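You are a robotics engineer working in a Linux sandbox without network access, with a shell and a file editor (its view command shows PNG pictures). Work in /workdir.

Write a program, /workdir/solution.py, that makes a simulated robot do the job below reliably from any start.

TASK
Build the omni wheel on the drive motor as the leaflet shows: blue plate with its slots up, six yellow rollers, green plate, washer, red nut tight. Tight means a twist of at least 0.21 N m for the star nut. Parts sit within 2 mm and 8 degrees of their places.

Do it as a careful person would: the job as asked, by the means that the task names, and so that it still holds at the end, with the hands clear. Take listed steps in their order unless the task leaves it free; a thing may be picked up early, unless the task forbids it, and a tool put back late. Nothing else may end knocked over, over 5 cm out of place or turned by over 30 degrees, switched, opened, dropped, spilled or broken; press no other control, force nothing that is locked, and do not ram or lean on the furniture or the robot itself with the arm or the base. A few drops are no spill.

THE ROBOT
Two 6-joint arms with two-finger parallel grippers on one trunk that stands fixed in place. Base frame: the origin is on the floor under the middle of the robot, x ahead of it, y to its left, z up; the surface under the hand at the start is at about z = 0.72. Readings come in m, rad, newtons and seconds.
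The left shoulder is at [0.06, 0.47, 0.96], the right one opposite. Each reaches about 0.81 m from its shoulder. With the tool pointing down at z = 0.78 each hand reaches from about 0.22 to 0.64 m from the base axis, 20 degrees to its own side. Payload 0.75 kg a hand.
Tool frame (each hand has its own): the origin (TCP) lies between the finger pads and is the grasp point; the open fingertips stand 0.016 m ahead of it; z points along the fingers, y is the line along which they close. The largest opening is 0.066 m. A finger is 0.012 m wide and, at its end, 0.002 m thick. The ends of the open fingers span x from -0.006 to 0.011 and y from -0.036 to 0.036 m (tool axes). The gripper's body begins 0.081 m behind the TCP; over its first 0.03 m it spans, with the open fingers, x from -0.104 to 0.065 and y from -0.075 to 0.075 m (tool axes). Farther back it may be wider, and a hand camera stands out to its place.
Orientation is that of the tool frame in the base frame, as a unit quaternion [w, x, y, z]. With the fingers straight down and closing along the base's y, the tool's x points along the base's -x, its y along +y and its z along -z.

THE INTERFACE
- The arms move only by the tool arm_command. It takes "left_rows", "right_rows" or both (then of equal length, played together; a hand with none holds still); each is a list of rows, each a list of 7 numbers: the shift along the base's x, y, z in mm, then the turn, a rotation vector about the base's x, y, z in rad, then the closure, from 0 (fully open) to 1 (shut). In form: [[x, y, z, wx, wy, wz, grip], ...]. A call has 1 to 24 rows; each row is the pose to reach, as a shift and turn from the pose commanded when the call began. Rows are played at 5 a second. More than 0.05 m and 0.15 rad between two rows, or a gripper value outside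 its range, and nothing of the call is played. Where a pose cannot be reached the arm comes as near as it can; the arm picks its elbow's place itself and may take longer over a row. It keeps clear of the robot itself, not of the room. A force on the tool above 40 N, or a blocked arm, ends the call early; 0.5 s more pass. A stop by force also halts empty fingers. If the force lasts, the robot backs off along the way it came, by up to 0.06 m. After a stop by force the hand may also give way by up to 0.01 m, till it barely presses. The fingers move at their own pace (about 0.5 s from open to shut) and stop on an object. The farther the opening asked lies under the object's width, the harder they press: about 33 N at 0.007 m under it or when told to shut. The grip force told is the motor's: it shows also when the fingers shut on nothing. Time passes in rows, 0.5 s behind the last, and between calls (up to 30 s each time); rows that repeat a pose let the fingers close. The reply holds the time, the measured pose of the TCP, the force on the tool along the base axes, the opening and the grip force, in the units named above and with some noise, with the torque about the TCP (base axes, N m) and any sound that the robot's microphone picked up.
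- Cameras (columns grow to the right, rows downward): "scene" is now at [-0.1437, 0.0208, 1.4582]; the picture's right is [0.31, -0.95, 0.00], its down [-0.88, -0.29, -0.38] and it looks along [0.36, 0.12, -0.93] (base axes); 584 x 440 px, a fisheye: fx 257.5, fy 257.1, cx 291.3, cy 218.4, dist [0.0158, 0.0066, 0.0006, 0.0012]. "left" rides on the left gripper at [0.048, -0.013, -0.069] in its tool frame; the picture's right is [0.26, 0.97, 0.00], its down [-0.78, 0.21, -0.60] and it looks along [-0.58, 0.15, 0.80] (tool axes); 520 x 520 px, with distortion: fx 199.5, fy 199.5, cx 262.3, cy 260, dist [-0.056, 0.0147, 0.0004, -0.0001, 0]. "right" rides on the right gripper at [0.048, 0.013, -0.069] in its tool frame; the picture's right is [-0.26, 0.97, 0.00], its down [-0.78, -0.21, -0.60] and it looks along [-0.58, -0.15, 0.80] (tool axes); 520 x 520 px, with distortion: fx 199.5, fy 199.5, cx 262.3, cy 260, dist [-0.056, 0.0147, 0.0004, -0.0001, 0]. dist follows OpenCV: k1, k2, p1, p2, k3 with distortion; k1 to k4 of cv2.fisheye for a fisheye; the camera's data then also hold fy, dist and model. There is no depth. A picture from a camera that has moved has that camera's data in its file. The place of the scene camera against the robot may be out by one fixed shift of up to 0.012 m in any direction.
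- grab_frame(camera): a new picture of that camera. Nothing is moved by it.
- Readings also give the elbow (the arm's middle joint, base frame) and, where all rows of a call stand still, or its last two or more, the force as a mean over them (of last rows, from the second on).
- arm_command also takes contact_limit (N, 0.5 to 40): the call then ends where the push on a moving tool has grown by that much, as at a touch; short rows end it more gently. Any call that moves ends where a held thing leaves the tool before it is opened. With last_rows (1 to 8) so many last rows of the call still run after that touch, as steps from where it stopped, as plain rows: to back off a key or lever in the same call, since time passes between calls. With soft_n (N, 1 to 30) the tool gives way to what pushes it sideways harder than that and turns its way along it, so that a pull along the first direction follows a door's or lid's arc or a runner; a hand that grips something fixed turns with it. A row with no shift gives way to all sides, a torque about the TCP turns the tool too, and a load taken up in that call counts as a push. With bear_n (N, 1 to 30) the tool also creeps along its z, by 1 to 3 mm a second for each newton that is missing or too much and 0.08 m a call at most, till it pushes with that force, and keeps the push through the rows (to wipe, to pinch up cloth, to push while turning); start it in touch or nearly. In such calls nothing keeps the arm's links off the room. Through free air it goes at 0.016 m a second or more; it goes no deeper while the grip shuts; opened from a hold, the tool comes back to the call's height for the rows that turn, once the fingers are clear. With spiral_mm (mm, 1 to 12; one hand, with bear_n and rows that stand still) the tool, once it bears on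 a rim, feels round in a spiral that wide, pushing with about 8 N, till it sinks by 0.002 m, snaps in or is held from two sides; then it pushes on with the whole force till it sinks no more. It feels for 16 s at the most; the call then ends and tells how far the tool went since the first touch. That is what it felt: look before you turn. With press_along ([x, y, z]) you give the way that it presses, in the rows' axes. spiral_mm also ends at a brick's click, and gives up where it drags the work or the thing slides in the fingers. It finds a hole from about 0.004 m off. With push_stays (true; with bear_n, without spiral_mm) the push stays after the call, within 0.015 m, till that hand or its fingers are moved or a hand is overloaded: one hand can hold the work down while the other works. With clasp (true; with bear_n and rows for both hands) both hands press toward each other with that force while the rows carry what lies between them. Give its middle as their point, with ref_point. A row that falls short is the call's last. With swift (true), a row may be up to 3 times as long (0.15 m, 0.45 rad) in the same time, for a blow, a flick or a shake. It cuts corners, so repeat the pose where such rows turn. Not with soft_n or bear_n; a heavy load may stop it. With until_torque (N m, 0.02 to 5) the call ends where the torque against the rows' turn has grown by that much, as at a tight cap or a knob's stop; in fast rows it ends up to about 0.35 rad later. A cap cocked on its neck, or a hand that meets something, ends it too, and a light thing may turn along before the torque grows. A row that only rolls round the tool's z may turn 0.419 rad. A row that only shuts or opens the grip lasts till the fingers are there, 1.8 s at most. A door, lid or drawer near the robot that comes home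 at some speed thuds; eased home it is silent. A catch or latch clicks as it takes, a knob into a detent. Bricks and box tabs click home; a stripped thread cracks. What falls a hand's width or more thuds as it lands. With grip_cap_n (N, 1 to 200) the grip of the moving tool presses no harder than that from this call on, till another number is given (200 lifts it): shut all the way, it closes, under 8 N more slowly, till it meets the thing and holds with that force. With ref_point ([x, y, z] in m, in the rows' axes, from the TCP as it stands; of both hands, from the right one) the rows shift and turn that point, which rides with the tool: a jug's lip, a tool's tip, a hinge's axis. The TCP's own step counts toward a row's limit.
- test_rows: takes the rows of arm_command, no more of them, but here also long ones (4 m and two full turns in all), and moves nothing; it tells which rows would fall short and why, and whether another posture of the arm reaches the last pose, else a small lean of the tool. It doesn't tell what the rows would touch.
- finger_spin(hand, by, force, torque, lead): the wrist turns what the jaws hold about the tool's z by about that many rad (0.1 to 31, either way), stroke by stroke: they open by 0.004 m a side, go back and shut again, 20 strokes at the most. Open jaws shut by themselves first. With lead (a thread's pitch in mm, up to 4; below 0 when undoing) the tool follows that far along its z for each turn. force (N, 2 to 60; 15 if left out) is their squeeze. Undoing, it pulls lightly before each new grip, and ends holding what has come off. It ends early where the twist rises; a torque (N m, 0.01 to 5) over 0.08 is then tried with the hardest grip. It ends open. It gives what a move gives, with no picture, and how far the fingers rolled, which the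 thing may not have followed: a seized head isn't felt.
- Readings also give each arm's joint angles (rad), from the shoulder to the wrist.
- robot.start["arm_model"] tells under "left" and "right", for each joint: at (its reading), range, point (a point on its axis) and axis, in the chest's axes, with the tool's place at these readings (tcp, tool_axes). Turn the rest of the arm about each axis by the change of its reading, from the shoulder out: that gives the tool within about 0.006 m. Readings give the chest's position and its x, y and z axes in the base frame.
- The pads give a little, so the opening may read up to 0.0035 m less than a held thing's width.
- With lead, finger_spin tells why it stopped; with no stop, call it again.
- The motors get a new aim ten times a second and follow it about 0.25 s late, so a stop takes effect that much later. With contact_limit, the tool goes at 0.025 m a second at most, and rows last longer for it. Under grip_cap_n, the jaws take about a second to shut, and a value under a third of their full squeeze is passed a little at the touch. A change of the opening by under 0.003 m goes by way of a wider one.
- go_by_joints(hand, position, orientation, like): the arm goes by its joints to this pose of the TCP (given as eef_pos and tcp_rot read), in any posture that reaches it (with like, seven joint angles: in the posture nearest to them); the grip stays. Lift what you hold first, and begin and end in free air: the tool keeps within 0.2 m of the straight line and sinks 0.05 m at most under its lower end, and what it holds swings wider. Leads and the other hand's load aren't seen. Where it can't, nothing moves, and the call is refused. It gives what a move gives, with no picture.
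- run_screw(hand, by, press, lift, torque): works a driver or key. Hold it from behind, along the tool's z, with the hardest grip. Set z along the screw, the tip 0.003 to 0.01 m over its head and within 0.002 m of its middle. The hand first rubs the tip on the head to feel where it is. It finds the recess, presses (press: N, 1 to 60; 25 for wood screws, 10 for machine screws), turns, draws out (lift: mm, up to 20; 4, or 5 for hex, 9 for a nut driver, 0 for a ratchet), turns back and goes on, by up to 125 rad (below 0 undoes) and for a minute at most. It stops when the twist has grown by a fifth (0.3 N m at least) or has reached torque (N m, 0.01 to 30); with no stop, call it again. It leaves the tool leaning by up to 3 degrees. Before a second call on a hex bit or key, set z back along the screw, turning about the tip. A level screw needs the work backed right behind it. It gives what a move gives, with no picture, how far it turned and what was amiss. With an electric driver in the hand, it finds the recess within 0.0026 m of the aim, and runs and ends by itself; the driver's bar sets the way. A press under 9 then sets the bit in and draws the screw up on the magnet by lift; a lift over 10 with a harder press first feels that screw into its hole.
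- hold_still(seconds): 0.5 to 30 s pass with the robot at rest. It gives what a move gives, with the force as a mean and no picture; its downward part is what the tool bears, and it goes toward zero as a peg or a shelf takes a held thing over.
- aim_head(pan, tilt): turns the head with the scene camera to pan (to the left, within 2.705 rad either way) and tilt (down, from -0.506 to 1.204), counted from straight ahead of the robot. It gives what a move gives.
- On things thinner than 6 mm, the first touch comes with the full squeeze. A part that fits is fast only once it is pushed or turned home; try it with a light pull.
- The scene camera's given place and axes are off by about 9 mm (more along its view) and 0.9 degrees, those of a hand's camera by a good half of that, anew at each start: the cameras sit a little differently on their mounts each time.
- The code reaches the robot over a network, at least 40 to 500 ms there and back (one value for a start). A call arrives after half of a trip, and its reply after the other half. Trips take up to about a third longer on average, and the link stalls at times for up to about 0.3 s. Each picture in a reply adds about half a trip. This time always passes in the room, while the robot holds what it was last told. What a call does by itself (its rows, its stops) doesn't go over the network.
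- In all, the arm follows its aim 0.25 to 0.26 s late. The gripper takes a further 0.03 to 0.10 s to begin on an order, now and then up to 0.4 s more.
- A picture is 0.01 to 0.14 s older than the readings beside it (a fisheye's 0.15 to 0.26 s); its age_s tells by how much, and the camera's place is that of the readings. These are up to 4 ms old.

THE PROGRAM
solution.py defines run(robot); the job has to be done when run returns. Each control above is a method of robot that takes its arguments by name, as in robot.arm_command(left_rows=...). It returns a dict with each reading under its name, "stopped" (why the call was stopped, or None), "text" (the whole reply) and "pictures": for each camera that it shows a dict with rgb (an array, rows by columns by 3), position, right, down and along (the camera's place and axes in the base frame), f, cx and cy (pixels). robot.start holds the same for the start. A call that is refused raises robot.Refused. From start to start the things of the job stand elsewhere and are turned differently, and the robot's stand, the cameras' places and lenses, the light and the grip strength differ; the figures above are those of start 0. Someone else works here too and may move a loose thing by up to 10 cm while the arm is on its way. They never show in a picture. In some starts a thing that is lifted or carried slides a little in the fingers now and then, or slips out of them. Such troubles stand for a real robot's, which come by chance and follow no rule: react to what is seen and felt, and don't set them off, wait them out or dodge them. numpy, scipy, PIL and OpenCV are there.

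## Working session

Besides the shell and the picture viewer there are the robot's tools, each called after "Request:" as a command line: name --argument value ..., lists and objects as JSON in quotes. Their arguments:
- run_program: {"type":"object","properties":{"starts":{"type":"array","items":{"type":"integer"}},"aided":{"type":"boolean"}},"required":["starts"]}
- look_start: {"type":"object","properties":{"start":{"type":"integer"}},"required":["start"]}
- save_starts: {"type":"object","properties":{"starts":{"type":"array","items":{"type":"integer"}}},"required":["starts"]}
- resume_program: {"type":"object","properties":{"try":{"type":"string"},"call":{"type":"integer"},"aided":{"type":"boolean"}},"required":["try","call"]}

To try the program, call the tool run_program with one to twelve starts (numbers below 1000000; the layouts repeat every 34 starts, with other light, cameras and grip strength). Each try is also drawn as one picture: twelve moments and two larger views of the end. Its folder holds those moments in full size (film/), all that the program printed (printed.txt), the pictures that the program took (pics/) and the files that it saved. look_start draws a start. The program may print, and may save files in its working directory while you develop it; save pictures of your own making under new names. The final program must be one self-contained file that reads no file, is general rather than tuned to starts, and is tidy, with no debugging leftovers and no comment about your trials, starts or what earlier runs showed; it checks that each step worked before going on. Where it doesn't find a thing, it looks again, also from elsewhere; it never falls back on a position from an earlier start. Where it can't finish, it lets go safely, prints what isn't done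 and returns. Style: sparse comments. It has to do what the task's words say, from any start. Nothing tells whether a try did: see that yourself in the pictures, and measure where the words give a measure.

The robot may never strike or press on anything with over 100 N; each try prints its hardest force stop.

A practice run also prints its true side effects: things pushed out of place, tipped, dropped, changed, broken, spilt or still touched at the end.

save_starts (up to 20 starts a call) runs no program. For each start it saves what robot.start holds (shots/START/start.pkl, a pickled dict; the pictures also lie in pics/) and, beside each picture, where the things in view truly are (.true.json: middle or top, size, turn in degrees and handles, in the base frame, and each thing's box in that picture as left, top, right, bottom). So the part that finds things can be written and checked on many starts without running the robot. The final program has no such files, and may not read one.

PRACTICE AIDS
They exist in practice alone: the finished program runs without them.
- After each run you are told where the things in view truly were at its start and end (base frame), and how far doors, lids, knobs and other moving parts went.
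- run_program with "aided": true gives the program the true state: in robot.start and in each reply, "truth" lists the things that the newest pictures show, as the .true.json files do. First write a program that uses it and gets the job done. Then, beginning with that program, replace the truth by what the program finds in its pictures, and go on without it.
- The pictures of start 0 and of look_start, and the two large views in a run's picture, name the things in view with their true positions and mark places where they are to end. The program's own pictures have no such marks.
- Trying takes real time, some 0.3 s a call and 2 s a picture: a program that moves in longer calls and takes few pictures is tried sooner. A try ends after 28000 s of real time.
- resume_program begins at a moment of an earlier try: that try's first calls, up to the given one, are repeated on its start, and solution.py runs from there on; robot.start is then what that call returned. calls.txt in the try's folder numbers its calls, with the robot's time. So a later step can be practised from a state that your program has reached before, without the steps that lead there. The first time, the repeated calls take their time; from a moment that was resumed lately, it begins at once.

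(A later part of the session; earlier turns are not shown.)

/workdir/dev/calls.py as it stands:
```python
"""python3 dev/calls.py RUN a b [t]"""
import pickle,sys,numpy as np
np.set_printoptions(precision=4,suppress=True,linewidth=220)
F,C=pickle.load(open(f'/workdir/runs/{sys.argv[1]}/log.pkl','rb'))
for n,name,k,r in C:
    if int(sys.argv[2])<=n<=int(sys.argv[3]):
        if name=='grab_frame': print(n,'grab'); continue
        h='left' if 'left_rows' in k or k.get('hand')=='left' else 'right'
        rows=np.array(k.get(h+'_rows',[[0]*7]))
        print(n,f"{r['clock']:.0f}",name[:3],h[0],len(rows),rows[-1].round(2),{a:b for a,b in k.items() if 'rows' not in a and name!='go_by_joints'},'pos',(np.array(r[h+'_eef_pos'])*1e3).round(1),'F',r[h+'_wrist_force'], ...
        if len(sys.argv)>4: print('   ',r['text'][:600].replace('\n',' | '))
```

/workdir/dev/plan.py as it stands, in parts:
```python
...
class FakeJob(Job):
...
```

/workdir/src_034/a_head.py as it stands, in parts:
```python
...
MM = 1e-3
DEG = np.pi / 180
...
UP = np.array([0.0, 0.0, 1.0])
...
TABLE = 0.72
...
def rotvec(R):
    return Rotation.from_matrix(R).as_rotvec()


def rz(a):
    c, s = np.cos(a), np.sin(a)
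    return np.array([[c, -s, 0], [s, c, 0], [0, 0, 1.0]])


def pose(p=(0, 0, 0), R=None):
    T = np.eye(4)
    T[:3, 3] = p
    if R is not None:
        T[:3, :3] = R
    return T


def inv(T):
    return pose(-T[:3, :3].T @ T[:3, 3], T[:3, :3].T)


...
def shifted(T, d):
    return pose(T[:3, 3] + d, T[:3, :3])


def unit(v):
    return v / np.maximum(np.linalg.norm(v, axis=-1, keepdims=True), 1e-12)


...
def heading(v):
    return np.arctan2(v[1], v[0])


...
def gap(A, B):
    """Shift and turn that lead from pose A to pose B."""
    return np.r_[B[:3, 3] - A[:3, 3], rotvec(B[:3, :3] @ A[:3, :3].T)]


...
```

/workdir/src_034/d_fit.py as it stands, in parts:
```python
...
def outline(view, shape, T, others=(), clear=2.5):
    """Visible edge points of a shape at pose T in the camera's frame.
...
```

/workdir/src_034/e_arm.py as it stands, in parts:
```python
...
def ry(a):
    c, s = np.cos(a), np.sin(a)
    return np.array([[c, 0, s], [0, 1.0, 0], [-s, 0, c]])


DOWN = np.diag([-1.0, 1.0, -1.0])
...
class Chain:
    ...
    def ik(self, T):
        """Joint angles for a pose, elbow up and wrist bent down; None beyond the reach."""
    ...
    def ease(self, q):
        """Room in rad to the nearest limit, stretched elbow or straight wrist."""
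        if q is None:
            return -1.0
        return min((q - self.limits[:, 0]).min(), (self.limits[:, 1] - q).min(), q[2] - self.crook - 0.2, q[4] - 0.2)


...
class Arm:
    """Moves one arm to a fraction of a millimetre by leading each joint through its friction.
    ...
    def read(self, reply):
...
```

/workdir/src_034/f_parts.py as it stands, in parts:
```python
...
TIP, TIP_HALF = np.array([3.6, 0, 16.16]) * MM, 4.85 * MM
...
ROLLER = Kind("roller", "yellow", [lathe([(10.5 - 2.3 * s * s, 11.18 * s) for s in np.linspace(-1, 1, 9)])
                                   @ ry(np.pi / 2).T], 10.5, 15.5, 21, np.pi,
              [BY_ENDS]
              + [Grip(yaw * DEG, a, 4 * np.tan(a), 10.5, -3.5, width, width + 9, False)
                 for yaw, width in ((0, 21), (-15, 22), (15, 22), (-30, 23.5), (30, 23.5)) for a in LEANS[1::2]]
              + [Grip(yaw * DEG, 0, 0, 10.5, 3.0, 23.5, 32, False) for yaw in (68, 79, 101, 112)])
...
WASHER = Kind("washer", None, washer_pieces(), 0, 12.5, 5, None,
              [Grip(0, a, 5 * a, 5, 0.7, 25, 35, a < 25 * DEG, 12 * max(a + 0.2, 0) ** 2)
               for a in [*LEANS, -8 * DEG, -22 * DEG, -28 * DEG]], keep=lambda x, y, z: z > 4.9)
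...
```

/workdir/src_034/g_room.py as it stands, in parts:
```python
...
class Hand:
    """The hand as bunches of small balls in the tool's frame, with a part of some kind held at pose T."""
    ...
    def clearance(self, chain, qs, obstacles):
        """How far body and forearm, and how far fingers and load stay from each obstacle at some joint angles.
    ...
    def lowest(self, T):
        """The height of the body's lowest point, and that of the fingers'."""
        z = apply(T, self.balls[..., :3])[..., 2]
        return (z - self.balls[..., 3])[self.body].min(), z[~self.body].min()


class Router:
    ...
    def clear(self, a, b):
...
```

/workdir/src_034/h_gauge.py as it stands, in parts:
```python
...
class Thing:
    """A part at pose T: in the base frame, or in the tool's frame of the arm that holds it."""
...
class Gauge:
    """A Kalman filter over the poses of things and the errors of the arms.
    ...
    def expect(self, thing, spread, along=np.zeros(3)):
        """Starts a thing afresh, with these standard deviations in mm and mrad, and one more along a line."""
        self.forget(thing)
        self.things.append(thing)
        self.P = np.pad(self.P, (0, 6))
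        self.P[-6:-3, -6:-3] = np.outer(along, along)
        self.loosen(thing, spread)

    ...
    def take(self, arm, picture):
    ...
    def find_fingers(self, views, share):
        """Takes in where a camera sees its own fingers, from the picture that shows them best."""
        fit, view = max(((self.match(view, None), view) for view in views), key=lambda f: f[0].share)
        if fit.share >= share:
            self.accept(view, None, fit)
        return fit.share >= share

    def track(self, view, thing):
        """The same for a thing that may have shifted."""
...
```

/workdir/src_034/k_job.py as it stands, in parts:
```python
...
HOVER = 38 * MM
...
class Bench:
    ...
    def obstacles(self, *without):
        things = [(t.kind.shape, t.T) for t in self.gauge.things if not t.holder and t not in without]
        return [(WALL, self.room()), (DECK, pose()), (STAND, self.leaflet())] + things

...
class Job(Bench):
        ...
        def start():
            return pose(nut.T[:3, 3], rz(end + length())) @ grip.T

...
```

```bash
cd /workdir; awk '$1>=30 && $1<=56' runs/027_start69/log.txt | grep -vE "shadow|checkpoint|pinch|plan" | cut -c1-190; python3 dev/calls.py 027_start69 34 37 | cut -c1-250; sed -n 1,45p dev/plan.py | cut -c1-220
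```

```text
  31   136   follow r err [-0.1, 0.7, 2.2, 0.5, 0.2, -0.5] half [2.2, 7.2, 8.3, 2.6, 1.9, 3.5] bend 0.65
  32      fit#33 roller pic 32 share 0.47 n 11 odd 1 blur 5.3 d [-0.7, -1.5, 0.2, 1.2, 0.3, 0.6]
  32      fit#34 roller pic 32 share 0.87 n 16 odd 3 blur 8.1 d [2.5, -2.1, 1.9, 12.8, -2.5, -5.3]
  32   136 seen roller@[557.5, 34.1, 728.6] yaw -20.2 tilt 17.7 | err [-3.5, 10.1, -4.4] yaw -25.2 tilt 30
  33   141   follow r err [1.3, -0.9, 0.4, -0.0, 0.1, 0.3] half [2.2, 7.4, 8.3, 1.2, 1.8, 3.9] bend 0.62
  34   143   slide [-1.3, 0.9, -6.4] extra [0.2, 0.1, 0.1] err [1.4, 0.0, 2.3] | q-pred [-1.0, -3.1, 0.8, -0.4, -3.6, 0.3] pred [3, 13, -4, 0, -8, 0]
  35      fit#35 roller pic 35 share 0.43 n 11 odd 1 blur 1.0 d [-0.1, 0.1, 0.7, -1.3, 0.6, 0.3]
  35      fit#36 roller pic 35 share 0.75 n 21 odd 1 blur 7.0 d [-1.9, 2.3, -3.5, -2.2, 0.8, -0.1]
  35   143 seen roller@[556.7, 33.5, 732.2] yaw -33.2 tilt 16.3 | err [-4.3, 7.5, -0.8] yaw -35.2 tilt 30
  35   143 gate [-2.1, -0.7, 1.8, -0.1, 0.1, -0.2]
  36   145   slide [-1.8, -0.4, -6.9] extra [-2.1, -1.9, 0.3] err [3.7, 1.5, 7.8] | q-pred [-2.6, -4.8, -6.8, 7.3, -5.7, 4.4] pred [2, 0, 26, 9, -33, -8]
  36   145 trouble the arm is held up
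  39   150   follow r err [-2.2, -2.0, -11.3, -0.6, 0.5, -0.0] half [2.8, 7.5, 8.2, 1.3, 1.1, 3.9] bend 0.66
  40   174   follow r err [-2.3, 0.9, -4.1, -0.5, 0.0, 0.1] half [2.8, 7.5, 8.2, 1.3, 1.1, 3.9] bend 0.67
  41      fit#37 roller pic 41 share 0.81 n 20 odd 1 blur 3.2 d [-2.1, 0.3, 0.5, -0.6, 0.3, 0.3]
  41   174 seen roller@[557.0, 35.0, 733.5] yaw -32.7 tilt 15.9 | err [-4.0, 7.0, 0.5] yaw -32.7 tilt 33
  42   179   follow r err [-1.8, 0.7, -4.0, 0.0, 0.2, 0.3] half [3.3, 8.7, 8.1, 1.2, 1.2, 3.8] bend 0.67
  43      fit#38 roller pic 43 share 0.82 n 20 odd 0 blur 3.1 d [0.3, -0.6, 1.6, -0.7, 0.5, 0.1]
  43   179 seen roller@[557.1, 35.7, 732.6] yaw -32.0 tilt 15.6 | err [-3.9, 7.7, -0.4] yaw -32.0 tilt 33
  44   184   follow r err [0.8, -1.2, 3.2, 0.1, -0.0, -0.3] half [3.4, 9.3, 8.1, 0.9, 1.0, 3.8] bend 0.68
  45   185   slide [-0.8, 1.2, -9.2] extra [0.1, 0.1, -0.0] err [1.0, -0.4, -0.2] | q-pred [-1.6, 2.4, -4.2, -0.1, 1.8, 1.2] pred [3, 21, -10, 6, -11, -6]
  46      fit#39 roller pic 46 share 0.71 n 19 odd 1 blur 0.9 d [0.4, 0.1, 0.4, -0.7, -0.6, 0.5]
  46      fit#40 roller pic 46 share 0.69 n 19 odd 1 blur 7.1 d [0.3, 0.5, -1.0, -4.3, -2.4, 2.3]
  46   185 seen roller@[556.9, 35.8, 732.3] yaw -32.0 tilt 14.5 | err [-4.1, 7.8, -0.7] yaw -32.0 tilt 33
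  46   185 gate [-1.3, 0.5, -0.2, -0.1, -0.1, 0.4]
  47   188   slide [-1.0, 0.7, -8.9] extra [-0.0, 0.0, -0.3] err [-0.2, 0.2, -0.2] | q-pred [0.6, -0.2, 1.8, 1.4, -3.2, -1.2] pred [2, 19, -6, 9, -13, -9]
  48   190   slide [0.6, 0.1, -5.6] extra [0.0, 0.4, 0.2] err [1.3, 1.2, 3.2] | q-pred [-0.2, -1.9, -4.6, -2.2, -0.4, 1.3] pred [0, 16, -14, 1, -1, -2]
  48   190 landed [-1.3, -1.2, -3.2, -0.3, 0.3, 0.4]
  49   191   slide [-1.3, -1.2, -5.2] extra [-1.9, -1.6, -0.0] err [2.6, 1.9, 4.9] | q-pred [-0.2, 0.4, -13.1, -4.6, 1.9, 6.4] pred [0, 0, 22, 28, -26, -31]
  50   193 closed 0.0197 32.9
  51   195   follow r err [-1.5, -0.4, -7.8, -0.3, 0.3, 0.3] half [4.6, 12.4, 9.2, 1.0, 1.2, 3.9] bend 0.69
  52      fit#41 roller pic 52 share 0.52 n 14 odd 1 blur 2.0 d [-0.4, 0.2, 0.8, 0.2, -0.6, 0.4]
  52      fit#42 roller pic 52 share 0.65 n 17 odd 0 blur 8.0 d [0.6, -0.7, 0.9, -0.7, 4.2, -1.1]
  52   195 held [-11.1, -1.4, 2.2, -0.4, 11.2, 9.4] roller@[555.4, 37.8, 764.4] yaw -32.2 tilt 14.1 | err [-4.6, 8.8, 0.4] yaw -30.2 tilt 35
  52   195 stopover 4.454912513436736 0 [ 0.351  -0.017   0.7305]
  54   205   follow r err [-0.6, -3.8, -2.4, -0.2, -0.0, -0.1] half [4.6, 12.4, 9.2, 1.0, 1.2, 3.9] bend 1.31
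  55      fit#43 roller pic 55 share 0.53 n 14 odd 0 blur 0.7 d [-0.2, 0.1, 0.3, -0.5, 0.0, 0.0]
  55      fit#44 roller pic 55 share 0.97 n 24 odd 4 blur 7.8 d [0.4, -1.4, 2.8, -11.9, -0.7, 8.0]
  55   205 held [-0.4, 0.8, 4.5, 3.4, -34.7, 17.9] roller@[350.9, -19.7, 763.4] yaw -169.0 tilt 43.4 | err [-2.1, 5.3, -2.6] yaw 4.0 tilt 87
  55   205 trouble out of reach
  56   207 stopover 5.125816517548479 1 [0.3497 0.067  0.7305]
34 143 arm r 3 [-1.04  1.03 -6.21  0.    0.    0.    0.5 ] {} pos [556.6  19.1 752.2] F [-6.0, -4.6, 2.8] T [-0.06, 0.09, 0.05] open 0.0329 0.1 
35 grab
36 145 arm r 3 [-3.97 -2.24 -6.62  0.    0.    0.    0.5 ] {} pos [558.2  20.3 752.8] F [8.1, 4.9, 3.3] T [0.04, 0.57, 0.13] open 0.0329 0.1 
37 147 hol r 1 [0 0 0 0 0 0 0] {'seconds': 0.5} pos [558.1  20.  752.5] F [7.2, 5.5, 4.2] T [0.04, 0.55, 0.05] open 0.0329 0.1 
"""planner dry run on the true layouts: python3 dev/plan.py 0 1 2 ..."""
exec(open('/workdir/dev/lib.py').read())
import traceback
def layout(s):
    T={}
    for f in glob.glob(f'/workdir/shots/{s}/pics/*.true.json'):
        for k,v in truth(json.load(open(f))).items():
            for t in v:
                if all(np.linalg.norm(np.subtract(t['centre'],u['centre']))>0.005 for u in T.get(k,[])): T.setdefault(k,[]).append(t)
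    h=T['roller holder'][0]['centre']; l=T.get('wheel leaflet',[dict(centre=[h[0]+.186,h[1]+.105],yaw=-90)])[0]
    m=np.round((np.array(l['centre'][:2])-[0.087,0.288]-[0,0.015])/0.05)*0.05+[0,0.015]
    return T,pose([*m,TABLE]),pose([*l['centre'][:2],TABLE],rz((l['yaw']+90)*DEG))
NAMES={'slotted plate':(BLUE,4),'wheel roller':(ROLLER,0),'cover plate':(GREEN,-8),'thick washer':(WASHER,-2.5),'star nut':(NUT,-12)}
class FakeArm(Arm):
    def follow(s,path,free=True,settle=0,**o): s.q=s.sent=path[-1]
    def slide(s,goal,point,lax=0,free=True): s.q=s.angles(shifted(s.tool(),goal-apply(s.tool(),point)))
    def jaws(s,w,**o): s.opening=w or s.want
    def rest(s): pass
class FakeJob(Job):
    def __init__(s,n):
        seed,n=divmod(n,100)
        class R: Refused=ZeroDivisionError
        R.start=pickle.load(open(f'/workdir/shots/{n}/start.pkl','rb')); Job.__init__(s,R)
        for a in s.arms: a.__class__=FakeArm; a.q=s.home(a)
        s.T,M,le=layout(n); s.motor=Thing(MOTOR,M); s.beside=inv(s.room())@le; s.gauge.expect(s.motor,[1]*6)
        s.gauge.track=s.gauge.measure=lambda *a,**k:True; s.look_behind=None; s.gauge.in_sight=lambda *a:1; s.gauge.level=lambda *a:1
        for arm in s.arms:
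            for d,sw in ((0.15,0.0),(0.11,0.8),(0.11,-0.8)): s.look_at(arm,M[:3,3]+0.06*UP,d,sw)
        s.margin=0; rng=np.random.default_rng(seed); off=rng.normal(size=3)*[.004,.004,.001]*(seed>0)
        for a in s.arms: a.true.offset=rng.normal(size=6)*Gauge.ERRORS[:6]*(seed>0); a.true.shoulder=a.true.shoulder+off
        for nm,(kind,dz) in NAMES.items():
            for t in s.T.get(nm,[]):
                th=Thing(kind,pose(t['centre']+dz*MM*UP,rz((t['yaw']+rng.normal()*2*(seed>0))*DEG))); s.gauge.expect(th,[1]*6); s.loose.append(th)
        s.first=[(t.T[:3,3],t.kind.radius) for t in s.loose]
        s.head_picture=lambda:None
        while len(s.lying(ROLLER))<6:
            th=Thing(ROLLER,pose(next(s.free_spots(ROLLER,s.arms[:1]))+0.0105*UP,rz(1.0))); s.gauge.expect(th,[1]*6); s.loose.append(th)
    def picture(s,arm): return None
    def check_rollers(s,c): pass
    def tighten(s): s.sweep(s.seats[-1].part); s.tight=True
    def search(s,seats):
        kind=seats[0].kind
        if not s.lying(kind): raise Hopeless('lost')
    def squeeze(s,arm,kind,grip): arm.opening=grip.width
def bare_table(view,room):
```

```bash
cd /workdir && awk '$1>=28 && $1<=135 {printf "%s%s%.1f ", $1, ($4=="arm_command"?":":($4=="grab_frame"?"P":($4=="hold_still"?"HOLD":"J"))), $2-t; t=$2}' runs/035_start171/calls.txt; python3 - <<'EOF'
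import cv2, numpy as np, json
ids=['043_right','061_left','094_left','109_right','120_right','136_left','149_left','169_right']
tiles=[]
for i in ids:
    im=cv2.imread(f'/workdir/runs/035_start171/pics/{i}.png')
    im=(255*(im/255.)**0.6).astype(np.uint8)
    t=cv2.resize(im[120:520,60:460],(380,380),interpolation=cv2.INTER_AREA)
    cv2.putText(t,str(i),(4,16),0,0.6,(0,255,255),2); tiles.append(t)
cv2.imwrite('/workdir/tmp/a.png',np.vstack([np.hstack(tiles[i:i+4]) for i in (0,4)]))
EOF
```

```text
28:84.9 29P0.2 30:2.4 31:1.4 32P0.2 33:1.6 34HOLD1.1 35J0.9 36:1.5 37:8.1 38:6.1 39:1.5 40:5.5 41:2.1 42P0.2 43:2.6 44:1.3 45P0.2 46:1.9 47HOLD1.2 48J0.9 49:1.5 50:13.1 51:1.9 52:5.6 53:1.8 54P0.2 55:2.3 56P0.2 57:2.5 58:1.3 59HOLD1.1 60J0.9 61:1.3 62:12.1 63:2.0 64:5.6 65:1.9 66P0.1 67:2.3 68P0.2 69:2.3 70P0.2 71:2.6 72:1.6 73P0.2 74:2.0 75HOLD1.2 76J0.9 77:1.5 78:13.3 79:1.9 80:5.5 81:2.1 82P0.2 83:2.4 84:1.2 85P0.2 86:1.8 87:1.4 88:1.3 89:1.3 90:2.7 91:1.3 92P0.1 93:2.1 94:1.1 95P0.2 96:1.7 97:1.3 98:1.3 99:1.2 100:1.3 101HOLD1.2 102:1.8 103:11.5 104:1.9 105:5.5 106:1.9 107P0.2 108:2.4 109:1.3 110P0.2 111:1.6 112HOLD1.2 113J0.9 114:1.2 115:8.0 116P0.1 117:2.1 118P0.1 119:2.5 120:1.7 121P0.2 122:1.6 123HOLD1.2 124J0.9 125:1.5 126:11.5 127:1.9 128:5.5 129:2.1 130P0.1 131:2.1 132P0.2 133:2.1 134P0.2 135:2.1 
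```

View /workdir/tmp/a.png

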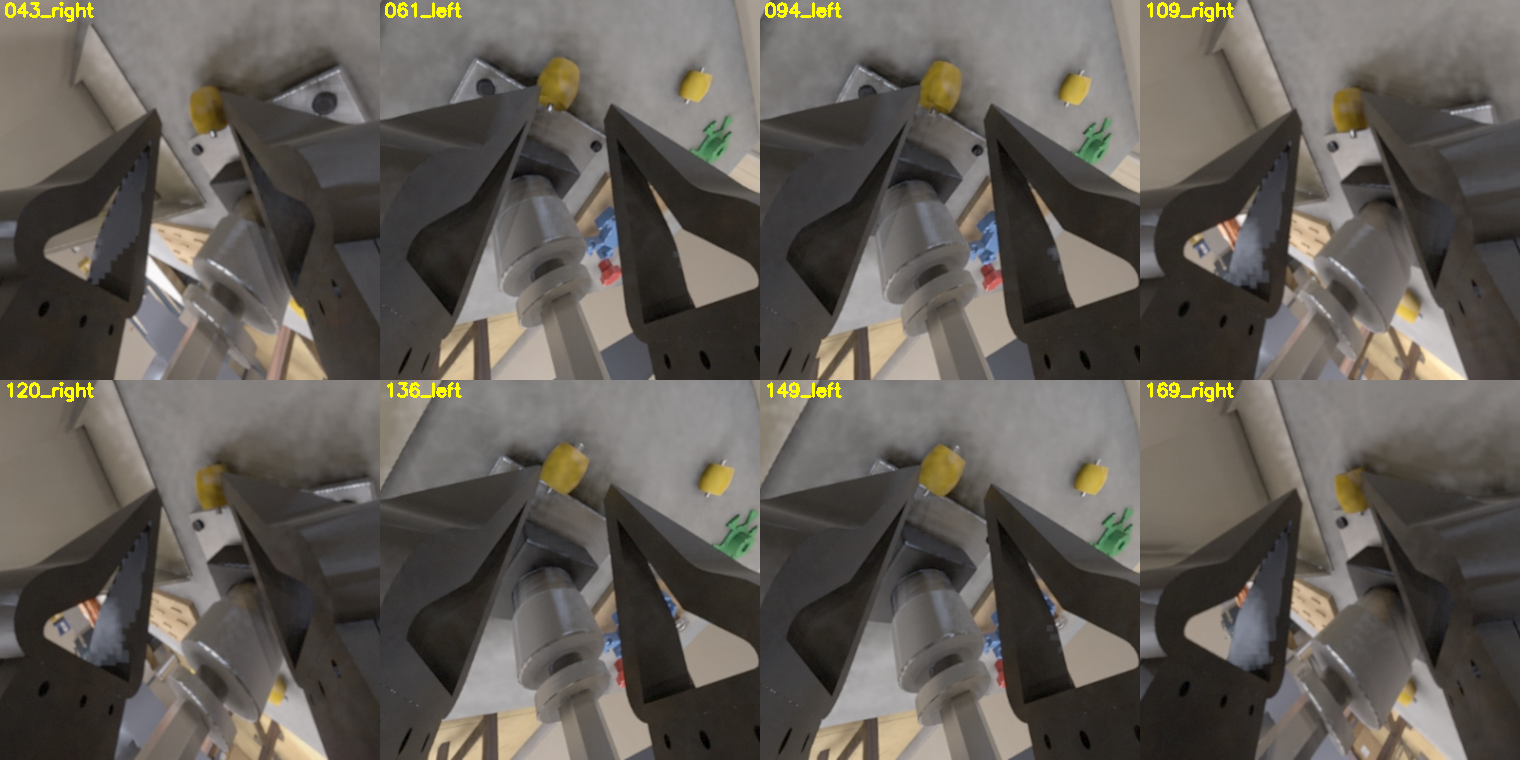

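```bash
cd /workdir && sed -n 45,70p dev/plan.py | cut -c1-240; cat > tmp/rake.py <<'EOF'
exec(open('/workdir/dev/plan.py').read().split("if __name__")[0])
import time
def search(arm, roller, obstacles, opening, mode, sign=1, length=0.0):
    hand, dice = Hand(opening), np.random.default_rng(0)
    across = sign*unit(np.cross(UP, roller[:3,0]))
    def tool(x):
        R = rz(x[0]) @ ry(-x[1]) @ rz(x[2]) @ DOWN
        if mode=='pinch':
            return pose(roller[:3, 3] - R @ (TIP + [5 * MM * np.sin(x[3]), (opening-33*MM)/2*np.sin(x[4]), -2 * MM]), R)
        side = -np.sign(R[:,1]@across)
        return pose(roller[:3,3]-across*17*MM - R @ (TIP + [3*MM*np.sin(x[3]), side*opening/2, -1*MM]), R)
    def room(x):
        T = tool(x)
        Ts=[shifted(T, s * HOVER * UP) for s in (0, 0.4, 1)]
        if mode!='pinch': Ts+=[shifted(T,across*length*s) for s in (0.33,0.66,1)]
        qs = [arm.true.ik(t) for t in Ts]
        body, tips = hand.lowest(T)
        least = min(0.2 * (min(map(arm.chain.ease, qs)) - 0.025), tips - TABLE + 8 * MM, body - TABLE - 0.017, 0.1 * (0.7 - abs(T[:3, 1] @ roller[:3, 0])))
        if least < -0.02: return least - 1
        wide, fine, _ = hand.clearance(arm.true, qs, obstacles)
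        return min(least, wide.min(), fine.min() + 2 * MM)
    def climb(x, step):
        best = room(x)
        for k in range(250):
            y = x + dice.normal(size=5) * [1, 0.5, 1, 5,5] * step * 0.988 ** k
            best, x = max((best, x), (room(y), y), key=lambda b: b[0])
        return best, tool(x), x
    toward = heading(roller[:3, 3] - arm.true.shoulder)
    starts = sorted(dice.uniform([toward - 1.3, 0, -3.2, -1,-1.6], [toward + 1.3, 1.1, 3.2, 1,1.6], (1200, 5)), key=room)
    b,T,x=max((climb(x, 0.15) for x in starts[-4:]), key=lambda b: b[0])
    wide, fine, _ = hand.clearance(arm.true, [arm.true.ik(T)], obstacles) if arm.true.ik(T) is not None else (np.zeros((1,4)),)*3
    print(arm.name,mode,opening,sign,'room %.1f'%(b/MM),x.round(2),'ease %.2f'%arm.chain.ease(arm.true.ik(T)),'wide',(wide[0,:4]/MM).round(0),'fine',(fine[0,:4]/MM).round(0),'skew %.2f'%abs(T[:3, 1] @ roller[:3, 0]),flush=True)
n=int(sys.argv[1])
job=FakeJob(n); M=job.motor.T
for t in job.loose:
    if (t.T-M)[0,3]<0.03 or t.kind is not ROLLER or abs((t.T-M)[1,3])>0.05: continue
    print(n,((t.T-M)[:3,3]*1e3).round(),round(heading(t.T[:3,0])/DEG))
    arm=job.arms[int(sys.argv[2])]
    for o in (33,48,64): search(arm,t.T,job.obstacles(t),o*MM,'pinch')
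    for o in (0,30,64):
        for sg in (1,-1): search(arm,t.T,job.obstacles(t),o*MM,'rake',sg,0.05)
EOF
(timeout 250 python3 tmp/rake.py 1 0 > tmp/r0.txt 2>&1 &) ; time timeout 250 python3 tmp/rake.py 1 1; cat tmp/r0.txt
```

```text
def bare_table(view,room):
    step=4*MM; x,y=np.meshgrid(np.arange(*TABLE_X,step),np.arange(*TABLE_Y,step)); X=apply(room,np.dstack([x,y,0*x])); bare=np.ones(x.shape,bool)
    for nm in ('roller holder','plate holder'):
        t=job.T[nm][0]; P=apply(inv(pose(t['centre'],rz(t['yaw']*DEG))),X); bare&=(np.abs(P[...,:2])>np.array(t['size'][:2])/2+0.004).any(-1)
    for p,r in job.first: bare&=np.linalg.norm((X-p)[...,:2],axis=-1)>r
    return X.reshape(-1,3),step*ndimage.distance_transform_edt(np.pad(bare,1))[1:-1,1:-1].ravel()
def mmdeg(d): return 0
OUT=[]
def L(*a):
    if a[0]=='plan': OUT.append(f"{a[2].kind.name[0]}{a[1][0].upper()}{a[3]}"+'*'*(a[4]=='aside'))
    if a[0]=='shadow' and a[3]>6: OUT.append(f"<{a[1].kind.name[0]} {a[2]:.0f}/{a[3]:.0f}>")
    if a[0]=='pinch': OUT.append(f'p{a[1][0]}{a[2]}')
    if a[0]=='strokes': OUT.append('S%.1f %s %d %.0f %.0f'%a[1:])
    if a[0]=='stopover': OUT.append(f"[{a[1]:.0f},{a[2]}]")
    if a[0]=='choose' and np.min(a[1])>999: OUT.append(str([((t.T[:3,3]-job.motor.T[:3,3])*1e3).round().tolist()+[round(heading(t.T[:3,0])/DEG)] for t in job.loose if (t.T-job.motor.T)[0,3]>0]))
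    if a[0]=='trouble' and 'anew' not in str(a[1]) and '!'+str(a[1]) not in OUT[-2:]: OUT.append('!'+str(a[1]))
if __name__=='__main__' and sys.argv[0].endswith('plan.py'):
  for n in map(int,sys.argv[1:]):
    OUT.clear(); t0=time.time(); job=FakeJob.__new__(FakeJob)
    try:
        job.__init__(n)
        job.assemble()
    except Hopeless as e: OUT.append('HOPELESS '+str(e))
    except Exception as e: OUT.append(traceback.format_exc()[-500:])
    print(n,job.motor.T[:2,3],' '.join(OUT),round(time.time()-t0),flush=True)
1 [61.  9. 13.] -175
right pinch 0.033 1 room 3.4 [ 1.16  0.84 -1.12  1.51  2.  ] ease 0.04 wide [30. 30. 30.  4.] fine [30. 30. 30.  1.] skew 0.10
right pinch 0.048 1 room 3.0 [ 1.03  0.69  1.97 -1.54  1.7 ] ease 0.04 wide [30. 30. 30.  3.] fine [30. 30. 30.  1.] skew 0.10
right pinch 0.064 1 room 2.1 [ 1.11  0.74  1.96 -1.65  1.3 ] ease 0.04 wide [30. 30. 30.  2.] fine [30. 30. 30.  0.] skew 0.03
right rake 0.0 1 room -0.8 [ 1.12  0.78  1.69 -1.18 -2.49] ease 0.02 wide [30. 30. 30.  4.] fine [30. 30. 30. -3.] skew 0.26
right rake 0.0 -1 room -9.7 [ 1.17  0.91 -0.45  1.44  1.72] ease 0.10 wide [30. 30. 30. 17.] fine [30. 30. 30.  6.] skew 0.67
right rake 0.03 1 room -1.6 [ 1.12  0.7   1.8  -0.63  0.49] ease 0.02 wide [30. 30. 30.  3.] fine [30. 30. 30. -4.] skew 0.19
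right rake 0.03 -1 room -8.8 [ 1.19  1.01  1.23 -0.1  -0.38] ease -0.02 wide [30. 30. 30. 20.] fine [30. 30. 30.  3.] skew 0.53
right rake 0.064 1 room -6.6 [ 0.82  0.52  2.22 -1.96 -3.3 ] ease -0.01 wide [30. 30. 30. -7.] fine [30. 30. 30. -4.] skew 0.11
right rake 0.064 -1 room -5.6 [ 1.3   1.11  2.1   2.82 -1.56] ease 0.10 wide [30. 30. 30. 25.] fine [30. 30. 30. -7.] skew 0.34
1 [61.  9. 13.] -175
left pinch 0.033 1 room -1.3 [-0.65  0.44 -2.04  2.18  2.11] ease 0.09 wide [30. 30. -1. -1.] fine [30. 30.  5. -3.] skew 0.29
left pinch 0.048 1 room -1.4 [-0.62  0.44 -2.07  0.79  0.18] ease 0.09 wide [30. 30. -1. -1.] fine [30. 30. -2. -3.] skew 0.30
left pinch 0.064 1 room -1.9 [-0.7   0.58 -1.91  0.9  -1.62] ease 0.14 wide [30. 30. -2. -2.] fine [30. 30.  1. -3.] skew 0.32
left rake 0.0 1 room -12.1 [-0.26  0.85 -0.   -2.19 -0.28] ease 0.20 wide [30. 30.  2. -3.] fine [ 30.  30.   8. -10.] skew 0.34
left rake 0.0 -1 room -11.9 [-0.    0.75  0.16  2.07 -1.33] ease -0.03 wide [ 30.  30.  12. -12.] fine [ 30.  30.  30. -14.] skew 0.03
left rake 0.03 1 room -10.7 [-0.38  1.01  0.15  1.09  1.33] ease 0.20 wide [30. 30.  1. -4.] fine [ 30.  30.   2. -12.] skew 0.37
left rake 0.03 -1 room -11.3 [-0.27  0.72 -1.63 -0.72  0.77] ease 0.11 wide [ 30.  30.   4. -11.] fine [ 30.  30.  30. -12.] skew 0.68
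left rake 0.064 1 room -8.8 [-0.5   1.06  0.47  0.28  2.19] ease 0.08 wide [30. 30. -1.  0.] fine [ 30.  30. -11.  -9.] skew 0.31
real	0m38.636s
user	0m37.329s
sys	0m0.158s
```

```bash
cd /workdir && cat > tmp/rake2.py <<'EOF'
exec(open('/workdir/dev/plan.py').read().split("if __name__")[0])
def search(arm, roller, obstacles, opening, ahead, up, lo, hi, back=False):
    hand, dice = Hand(opening), np.random.default_rng(0)
    def tool(x):
        R = rz(x[0]) @ ry(-x[1]) @ rz(x[2]) @ DOWN
        return pose(roller[:3, 3] + ahead*MM*np.sin(x[3])*roller[:3,0] - R @ (TIP + [4 * MM * np.sin(x[4]), 0, up * MM]), R)
    def room(x):
        T = tool(x)
        Ts=[shifted(T, s * HOVER * UP) for s in (0, 0.4, 1)]
        qs = [arm.true.ik(t) for t in Ts]
        body, tips = hand.lowest(T)
        least = min(0.5 * (min(map(arm.chain.ease, qs)) - 0.025), tips - TABLE + 8 * MM, body - TABLE - 0.012, 0.1 * (0.7 - abs(T[:3, 1] @ roller[:3, 0])),x[1]-lo,hi-x[1])
        if least < -0.02: return least - 1
        wide, fine, _ = hand.clearance(arm.true, qs, obstacles)
        return min(least, wide.min(), 2*fine.min() + 4 * MM)
    def climb(x, step):
        best = room(x)
        for k in range(400):
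            y = x + dice.normal(size=5) * [1, 0.5, 1, 5,5] * step * 0.992 ** k
            best, x = max((best, x), (room(y), y), key=lambda b: b[0])
        return best, tool(x), x
    toward = heading(roller[:3, 3] - arm.true.shoulder)
    starts = sorted(dice.uniform([toward - 1.3, lo, -3.2, -1,-1.6], [toward + 1.3, hi, 3.2, 1,1.6], (1200, 5)), key=room)
    for b,T,x in sorted((climb(x, 0.15) for x in starts[-4:]), key=lambda b: -b[0])[:2]:
        q=arm.true.ik(T)
        if q is None: continue
        wide, fine, _ = hand.clearance(arm.true, [q], obstacles)
        print(arm.name,opening,ahead,up,'room %.1f'%(b/MM),x.round(2),'q',q.round(2),'ease %.2f'%arm.chain.ease(q),'wide',(wide[0,2:4]/MM).round(0),'fine',(fine[0,2:4]/MM).round(0),'skew %.2f'%abs(T[:3, 1] @ roller[:3, 0]),'body %.0f'%((hand.lowest(T)[0]-TABLE)/MM),flush=True)
job=FakeJob(1); M=job.motor.T
for t in job.loose:
    if (t.T-M)[0,3]<0.03 or t.kind is not ROLLER or abs((t.T-M)[1,3])>0.05: continue
    arm=job.arms[1]; print(arm.chain.limits.T, arm.chain.crook)
    up=float(sys.argv[1])
    for lo,hi in ((0.3,0.8),(0.8,1.0),(1.0,1.3)): search(arm,t.T,job.obstacles(t),30*MM,4,up,lo,hi)
EOF
(timeout 250 python3 tmp/rake2.py -2 > tmp/r0.txt 2>&1 &) ; timeout 250 python3 tmp/rake2.py 0; sleep 1; cat tmp/r0.txt
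```

```text
[[-3.0543 -1.8151  0.0349 -3.0543 -1.8326 -3.0543]
 [ 3.0543  1.2217  3.1067  3.0543  2.1991  3.0543]] 0.19605714295710513
right 0.03 4 0.0 room 8.6 [ 1.    0.67  1.88 -1.05 -1.4 ] q [ 0.72  1.18  0.79  0.33  0.54 -2.38] ease 0.04 wide [30.  9.] fine [30.  2.] skew 0.22 body 39
right 0.03 4 0.0 room 8.6 [ 0.99  0.67  1.88 -1.32 -1.75] q [ 0.73  1.18  0.79  0.32  0.54 -2.37] ease 0.04 wide [30.  9.] fine [30.  2.] skew 0.22 body 39
right 0.03 4 0.0 room 6.4 [ 1.19  0.83 -1.17 -0.81  0.22] q [ 0.66  1.18  0.86  0.87  0.51 -0.01] ease 0.04 wide [30.  6.] fine [30.  1.] skew 0.06 body 22
right 0.03 4 0.0 room 6.2 [ 1.18  0.83 -1.18 -1.22 -0.02] q [ 0.66  1.18  0.86  0.87  0.5  -0.01] ease 0.04 wide [30.  6.] fine [30.  1.] skew 0.06 body 22
right 0.03 4 0.0 room -0.8 [ 1.18  1.   -0.83 -1.14  1.01] q [ 0.64  1.17  0.99  1.47  0.45 -0.94] ease 0.05 wide [30.  7.] fine [30. -2.] skew 0.42 body 11
right 0.03 4 0.0 room -3.9 [ 1.31  1.   -0.58  0.82  0.54] q [ 0.61  1.2   0.92  1.34  0.59 -1.15] ease 0.02 wide [30. 14.] fine [30. -2.] skew 0.69 body 8
[[-3.0543 -1.8151  0.0349 -3.0543 -1.8326 -3.0543]
 [ 3.0543  1.2217  3.1067  3.0543  2.1991  3.0543]] 0.19605714295710513
right 0.03 4 -2.0 room 7.2 [ 1.02  0.69  1.88 -1.39 -1.88] q [ 0.72  1.18  0.8   0.39  0.52 -2.46] ease 0.04 wide [30.  7.] fine [30.  2.] skew 0.19 body 35
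right 0.03 4 -2.0 room 7.1 [ 1.03  0.69  1.89  4.33 -1.9 ] q [ 0.72  1.18  0.8   0.4   0.52 -2.48] ease 0.04 wide [30.  7.] fine [30.  2.] skew 0.18 body 35
right 0.03 4 -2.0 room 5.4 [ 1.17  0.85 -1.13 -0.47  1.48] q [ 0.66  1.19  0.87  0.91  0.48 -0.08] ease 0.04 wide [30.  5.] fine [30.  1.] skew 0.09 body 20
right 0.03 4 -2.0 room 4.4 [ 1.2   0.81 -1.18  0.58  0.96] q [0.66 1.19 0.85 0.83 0.53 0.03] ease 0.03 wide [30.  5.] fine [30.  0.] skew 0.06 body 23
right 0.03 4 -2.0 room -0.5 [ 1.2   1.   -0.79  3.86  1.5 ] q [ 0.63  1.19  0.96  1.42  0.48 -0.94] ease 0.03 wide [30.  9.] fine [30. -2.] skew 0.46 body 11
right 0.03 4 -2.0 room -0.7 [ 1.21  1.   -0.81 -0.42  1.63] q [ 0.63  1.19  0.96  1.41  0.49 -0.93] ease 0.03 wide [30.  9.] fine [30. -2.] skew 0.46 body 11
```

```bash
cd /workdir && sed -n 1,12p dev/lib.py | cut -c1-200; grep -n "^def " dev/lib.py; cat > tmp/w170.py <<'EOF'
exec(open('/workdir/dev/lib.py').read())
class R: pass
R.start=pickle.load(open('/workdir/shots/0/start.pkl','rb'))
def pic(i,run='035_start170',h='right'):
    p=json.load(open(f'/workdir/runs/{run}/pics/{i:03d}_{h}.json')); p['rgb']=cv2.imread(f'/workdir/runs/{run}/pics/{i:03d}_{h}.png')[...,::-1].copy(); return p
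def mmdeg(g): return np.round(g*[1e3,1e3,1e3,1/DEG,1/DEG,1/DEG],1).tolist()
FIT=[]
def L(*a):
    if a[0]=='fit': _,view,thing,fit,d,blur=a; FIT.append((view,fit.T)); print('   fit',thing and thing.kind.name,'share %.2f n %.0f odd %.0f blur %.1f'%(fit.share,fit.count,fit.odd,blur),mmdeg(d),'turn',(rotvec(fit.turn[:3,:3])/DEG).round())
arm=Arm(R,'right'); g=Gauge([arm]); arm.opening=0.066
print(g.find_fingers([g.take(arm,pic(i)) for i in (19,22,25,28)],0.75))
grip=WASHER.grips[11]; w=Thing(WASHER,inv(grip.T)); w.holder=arm; arm.held=w; arm.grip=grip; arm.opening=0.0235
g.expect(w,[1,.4,1,30,60,30]); T0=w.T
FIT.clear()
for i in (384,386,389,402,405,408,413,416):
    ok=g.track(g.take(arm,pic(i)),w); print(i,ok,mmdeg(gap(T0,w.T)))
tiles=[]
for view,T in FIT[:12]:
    t=cv2.resize(view.rgb[170:270,220:320,::-1].astype(np.uint8),(300,300),interpolation=cv2.INTER_CUBIC)
    for u in outline(view,WASHER.shape,T)[1]: cv2.circle(t,tuple(((u-[220,170]+.5)*3).astype(int).tolist()),1,(0,0,255),-1)
    tiles.append(t)
while len(tiles)%4: tiles.append(0*tiles[0])
cv2.imwrite('/workdir/tmp/a.png',np.vstack([np.hstack(tiles[i:i+4]) for i in range(0,len(tiles),4)]))
EOF
python3 tmp/w170.py
```

```text
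import os; os.environ['OPENBLAS_NUM_THREADS']='1'
from scipy.spatial import cKDTree
import glob,pickle,json,os,time,sys
def L(*a): pass
for _f in sorted(glob.glob('/workdir/src/*.py')): exec(compile(open(_f).read(),_f,'exec'))
np.set_printoptions(precision=4,suppress=True,linewidth=200)
def loadview(path):
    d=json.load(open(path[:-4]+'.json')); d['rgb']=cv2.imread(path)[:,:,::-1].copy(); return View(d)
def draw(view,items,r=None,size=520,centre=None,text=''):
    """items: (shape,T,creases,others)"""
    P=[]
    for it in items:
4:def L(*a): pass
7:def loadview(path):
9:def draw(view,items,r=None,size=520,centre=None,text=''):
22:def sheet(ims,cols,out='/workdir/tmp/a.png'):
27:def orthoim(view,T,z,half,res,img=None):
31:def truth(t):
36:def tune(build,par,obs,colour,iters=4,free=None,spans=(4,2,2),verbose=True):
59:def run8(s):
65:def grid(im,half,res,step=10):
71:def joints(run,hand):
84:def loadrun(run):
90:def showfits(run,ids,cols=3,size=440,r=None):
99:def loadck(run,n):
   fit None share 0.98 n 106 odd 6 blur 12.0 [4.7, -4.9, -5.9, 0.7, 0.4, -0.0] turn [-0.  0. -0.]
   fit None share 0.89 n 96 odd 6 blur 12.0 [4.7, -4.9, -5.9, 0.5, 0.6, 0.1] turn [-0.  0. -0.]
   fit None share 0.99 n 108 odd 5 blur 12.0 [4.8, -4.9, -6.0, 0.5, 0.3, -0.1] turn [-0.  0. -0.]
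   fit None share 1.00 n 108 odd 7 blur 12.0 [4.7, -4.9, -5.8, 0.8, 0.5, -0.1] turn [-0.  0. -0.]
True
   fit washer share 0.91 n 46 odd 2 blur 2.2 [-0.2, 0.7, -2.3, -0.0, 0.1, 0.0] turn [-0. -0. -0.]
384 True [0.3, -0.1, -1.1, -0.1, -0.1, -0.0]
   fit washer share 0.75 n 38 odd 1 blur 0.8 [-0.1, 0.4, -0.9, -0.6, -0.1, 0.2] turn [-0. -0. -0.]
   fit washer share 0.82 n 44 odd 1 blur 8.7 [-0.0, 1.4, -3.0, -1.3, -1.8, -0.4] turn [  0. -11.   0.]
386 True [0.3, -0.2, -1.5, 0.0, -0.6, 0.2]
   fit washer share 0.84 n 42 odd 1 blur 0.7 [-0.2, 0.2, -0.7, -0.6, 0.4, 0.0] turn [-0. -0. -0.]
389 True [0.4, -0.3, -1.7, -0.1, -1.3, -0.0]
   fit washer share 0.44 n 22 odd 1 blur 0.7 [0.2, -0.1, 1.2, 0.4, -0.2, -0.0] turn [-0. -0.  0.]
   fit washer share 0.72 n 37 odd 5 blur 8.7 [0.8, 2.1, -3.6, -13.1, -3.8, 5.2] turn [  0. -23.   0.]
402 True [0.5, 0.6, -5.6, 4.5, -36.8, 5.5]
   fit washer share 0.70 n 36 odd 0 blur 0.8 [-0.0, 0.1, -0.6, -0.6, -0.5, 0.5] turn [-0.  0. -0.]
   fit washer share 0.70 n 36 odd 0 blur 9.1 [-0.2, 0.3, -1.1, -2.1, -2.2, 0.2] turn [-0.  0. -0.]
405 True [0.7, 0.6, -6.0, 4.9, -37.4, 6.0]
   fit washer share 0.74 n 38 odd 1 blur 0.8 [-0.0, 0.1, 0.0, -0.7, -0.1, 0.4] turn [ 0.  0. -0.]
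   fit washer share 0.74 n 38 odd 0 blur 9.1 [-0.2, 0.4, -0.7, -2.0, -0.3, 2.0] turn [ 0.  0. -0.]
408 True [0.6, 0.5, -6.1, 5.0, -38.0, 6.3]
   fit washer share 0.69 n 36 odd 1 blur 0.7 [-0.2, 0.2, -0.9, -0.1, -0.4, 0.1] turn [-0. -0. -0.]
   fit washer share 0.83 n 43 odd 1 blur 9.1 [-0.8, 0.7, -0.2, -2.9, -5.3, 1.6] turn [-0. -0. -0.]
413 True [0.8, 0.4, -6.5, 5.3, -38.0, 6.5]
   fit washer share 0.55 n 29 odd 1 blur 0.8 [-0.2, 0.2, -0.2, -0.4, -0.6, 0.4] turn [-0.  0. -0.]
   fit washer share 0.80 n 39 odd 1 blur 9.2 [-1.0, 0.1, 0.7, 6.5, -3.5, 1.7] turn [  0. -11.  -2.]
416 True [0.6, -0.6, -6.0, 6.5, -42.7, 10.0]
```

View /workdir/tmp/a.png

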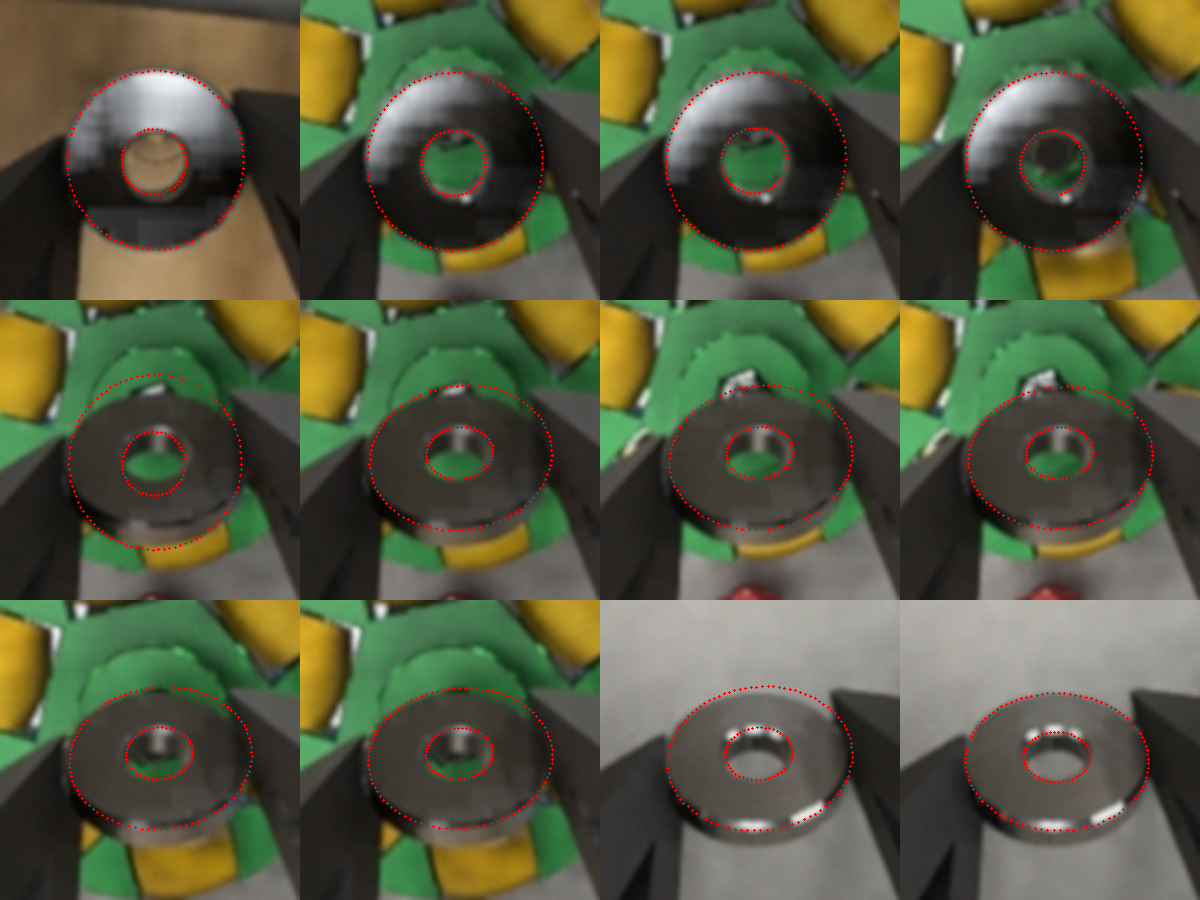

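```bash
cd /workdir && cat > tmp/w4.py <<'EOF'
import glob,json,numpy as np,sys
W={158:(.386,-.189),159:(.377,-.193),160:(.427,-.131),161:(.414,-.243),162:(.4,-.1),163:(.375,-.241),164:(.346,-.291),165:(.401,-.289),166:(.396,-.113),167:(.381,-.227),168:(.484,-.308),169:(.412,-.396),170:(.406,-.222),172:(.357,-.177),173:(.373,-.01),174:(.31,-.333),175:(.395,-.232),176:(.424,-.15),177:(.343,-.249),178:(.405,-.331),179:(.439,-.074),180:(.424,-.266),181:(.37,-.245)}
for s,w in W.items():
    d=glob.glob(f'runs/03[45]_start{s}')[0]
    num=lambda p:int(p.split('/')[-1].split('_')[0])
    pics=[p for p in sorted(glob.glob(d+'/pics/*.json'),key=num) if num(p)>0]
    rows=[l.split() for l in open(d+'/calls.txt')]
    k=0;t=0;seq=[]
    for r in rows:
        dt=float(r[1])-t;t=float(r[1])
        if r[3]=='grab_frame':
            c=json.load(open(pics[k])); name=pics[k].split('/')[-1][:5]; k+=1
            sg=1 if 'right' in pics[k-1] else -1
            C=np.array([c['right'],c['down'],c['along']]).T; M=np.array([[-.26*sg,.97,0],[-.78,-.21*sg,-.6],[-.58,-.15*sg,.8]]).T
            Rt=C@np.linalg.inv(M); tip=np.array(c['position'])+Rt@(np.array([.0036,0,.016])-[.048,.013*sg,-.069])
            v=tip-c['position']
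            seq.append(('P',tip,np.degrees(np.arccos(-v[2]/np.linalg.norm(v))),name))
        else: seq.append(('H' if r[3]=='hold_still' else 'W' if 5.15<dt<5.6 and seq[-1][0]=='.' and seq[-1][1]<1.8 else '.',dt))
    i0=next((i for i,x in enumerate(seq) if i>200 and x[0]=='P' and np.linalg.norm(x[1][:2]-w)<0.025 and x[1][2]<0.79),None)
    if i0 is None: print(s,'?'); continue
    out='';up=False
    for x in seq[i0:i0+110]:
        if x[0]=='P':
            high=x[1][2]>0.81
            if high and not up: out+=f' [{x[3]} {x[2]:.0f}deg] '; up=True
            if up and not high: break
            out+='P' if x[1][2]>0.84 or not high else 'b'
        else: out+=x[0]
    print(s,out)
EOF
python3 tmp/w4.py; python3 tmp/w3.py 031 | grep -v == | cut -c1-200
```

```text
158 P..P..P.....P.. [404_r 10deg] P..P........H..P..P....b...P...
159 P..P.......P. [397_r 7deg] P..P.....b...P...
160 P..P..P......P.....P... [413_r 9deg] P..P.....b...P.W
161 P..P.....P.. [596_r 12deg] P..P....b...P...
162 P..P.....P. [452_l 9deg] P..P......P....b...P..
163 P..P......P. [393_r 14deg] P..P....b...P...
164 P.P..P.....P. [412_r 10deg] P..P......P....b...P..
165 P..P......P.. [419_r 25deg] P..P..P....b...P..P..
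166 P..P.....P. [410_l 7deg] P..P...W.b...P....
167 P.P..P......P.......P.. [485_r 20deg] P..P.....W.bH....P..P......P.....H..P..P......P....b...P..b...
168 P..P..P.....P. [419_r 22deg] P..P.....W.b...P..
169 P..P.......P. [538_r 18deg] P..P.....b...P.P..
170 P..P......P......P..P.......P. [386_r 11deg] P..P.....W..H..PH.P..PH...
172 P..P.....P. [429_r 6deg] P..P......P......P....b...P.W.
173 P..P.....P. [450_l 16deg] P..P....b...P..
174 P..P.....P.. [391_r 18deg] P..P......P......P....b...P..
175 P..P.....P. [409_r 10deg] P..P.....b...P...
176 P..P..P.....P.. [347_r 7deg] P..P......P....b...P..b..
177 P..P......P.. [405_r 12deg] P..P.....W.b...P..b..
178 P..P.......P.. [425_r 24deg] P..P...W.b...P.W.
179 P..P......P. [512_l 9deg] P..P......P....b...P..
180 P..P.......P.. [356_r 19deg] P..P....b...P.W.
181 P..P.....P.. [419_r 18deg] P..P.....b...P..
  
  
  
  
  
  
  
  
  
  
  
  
```

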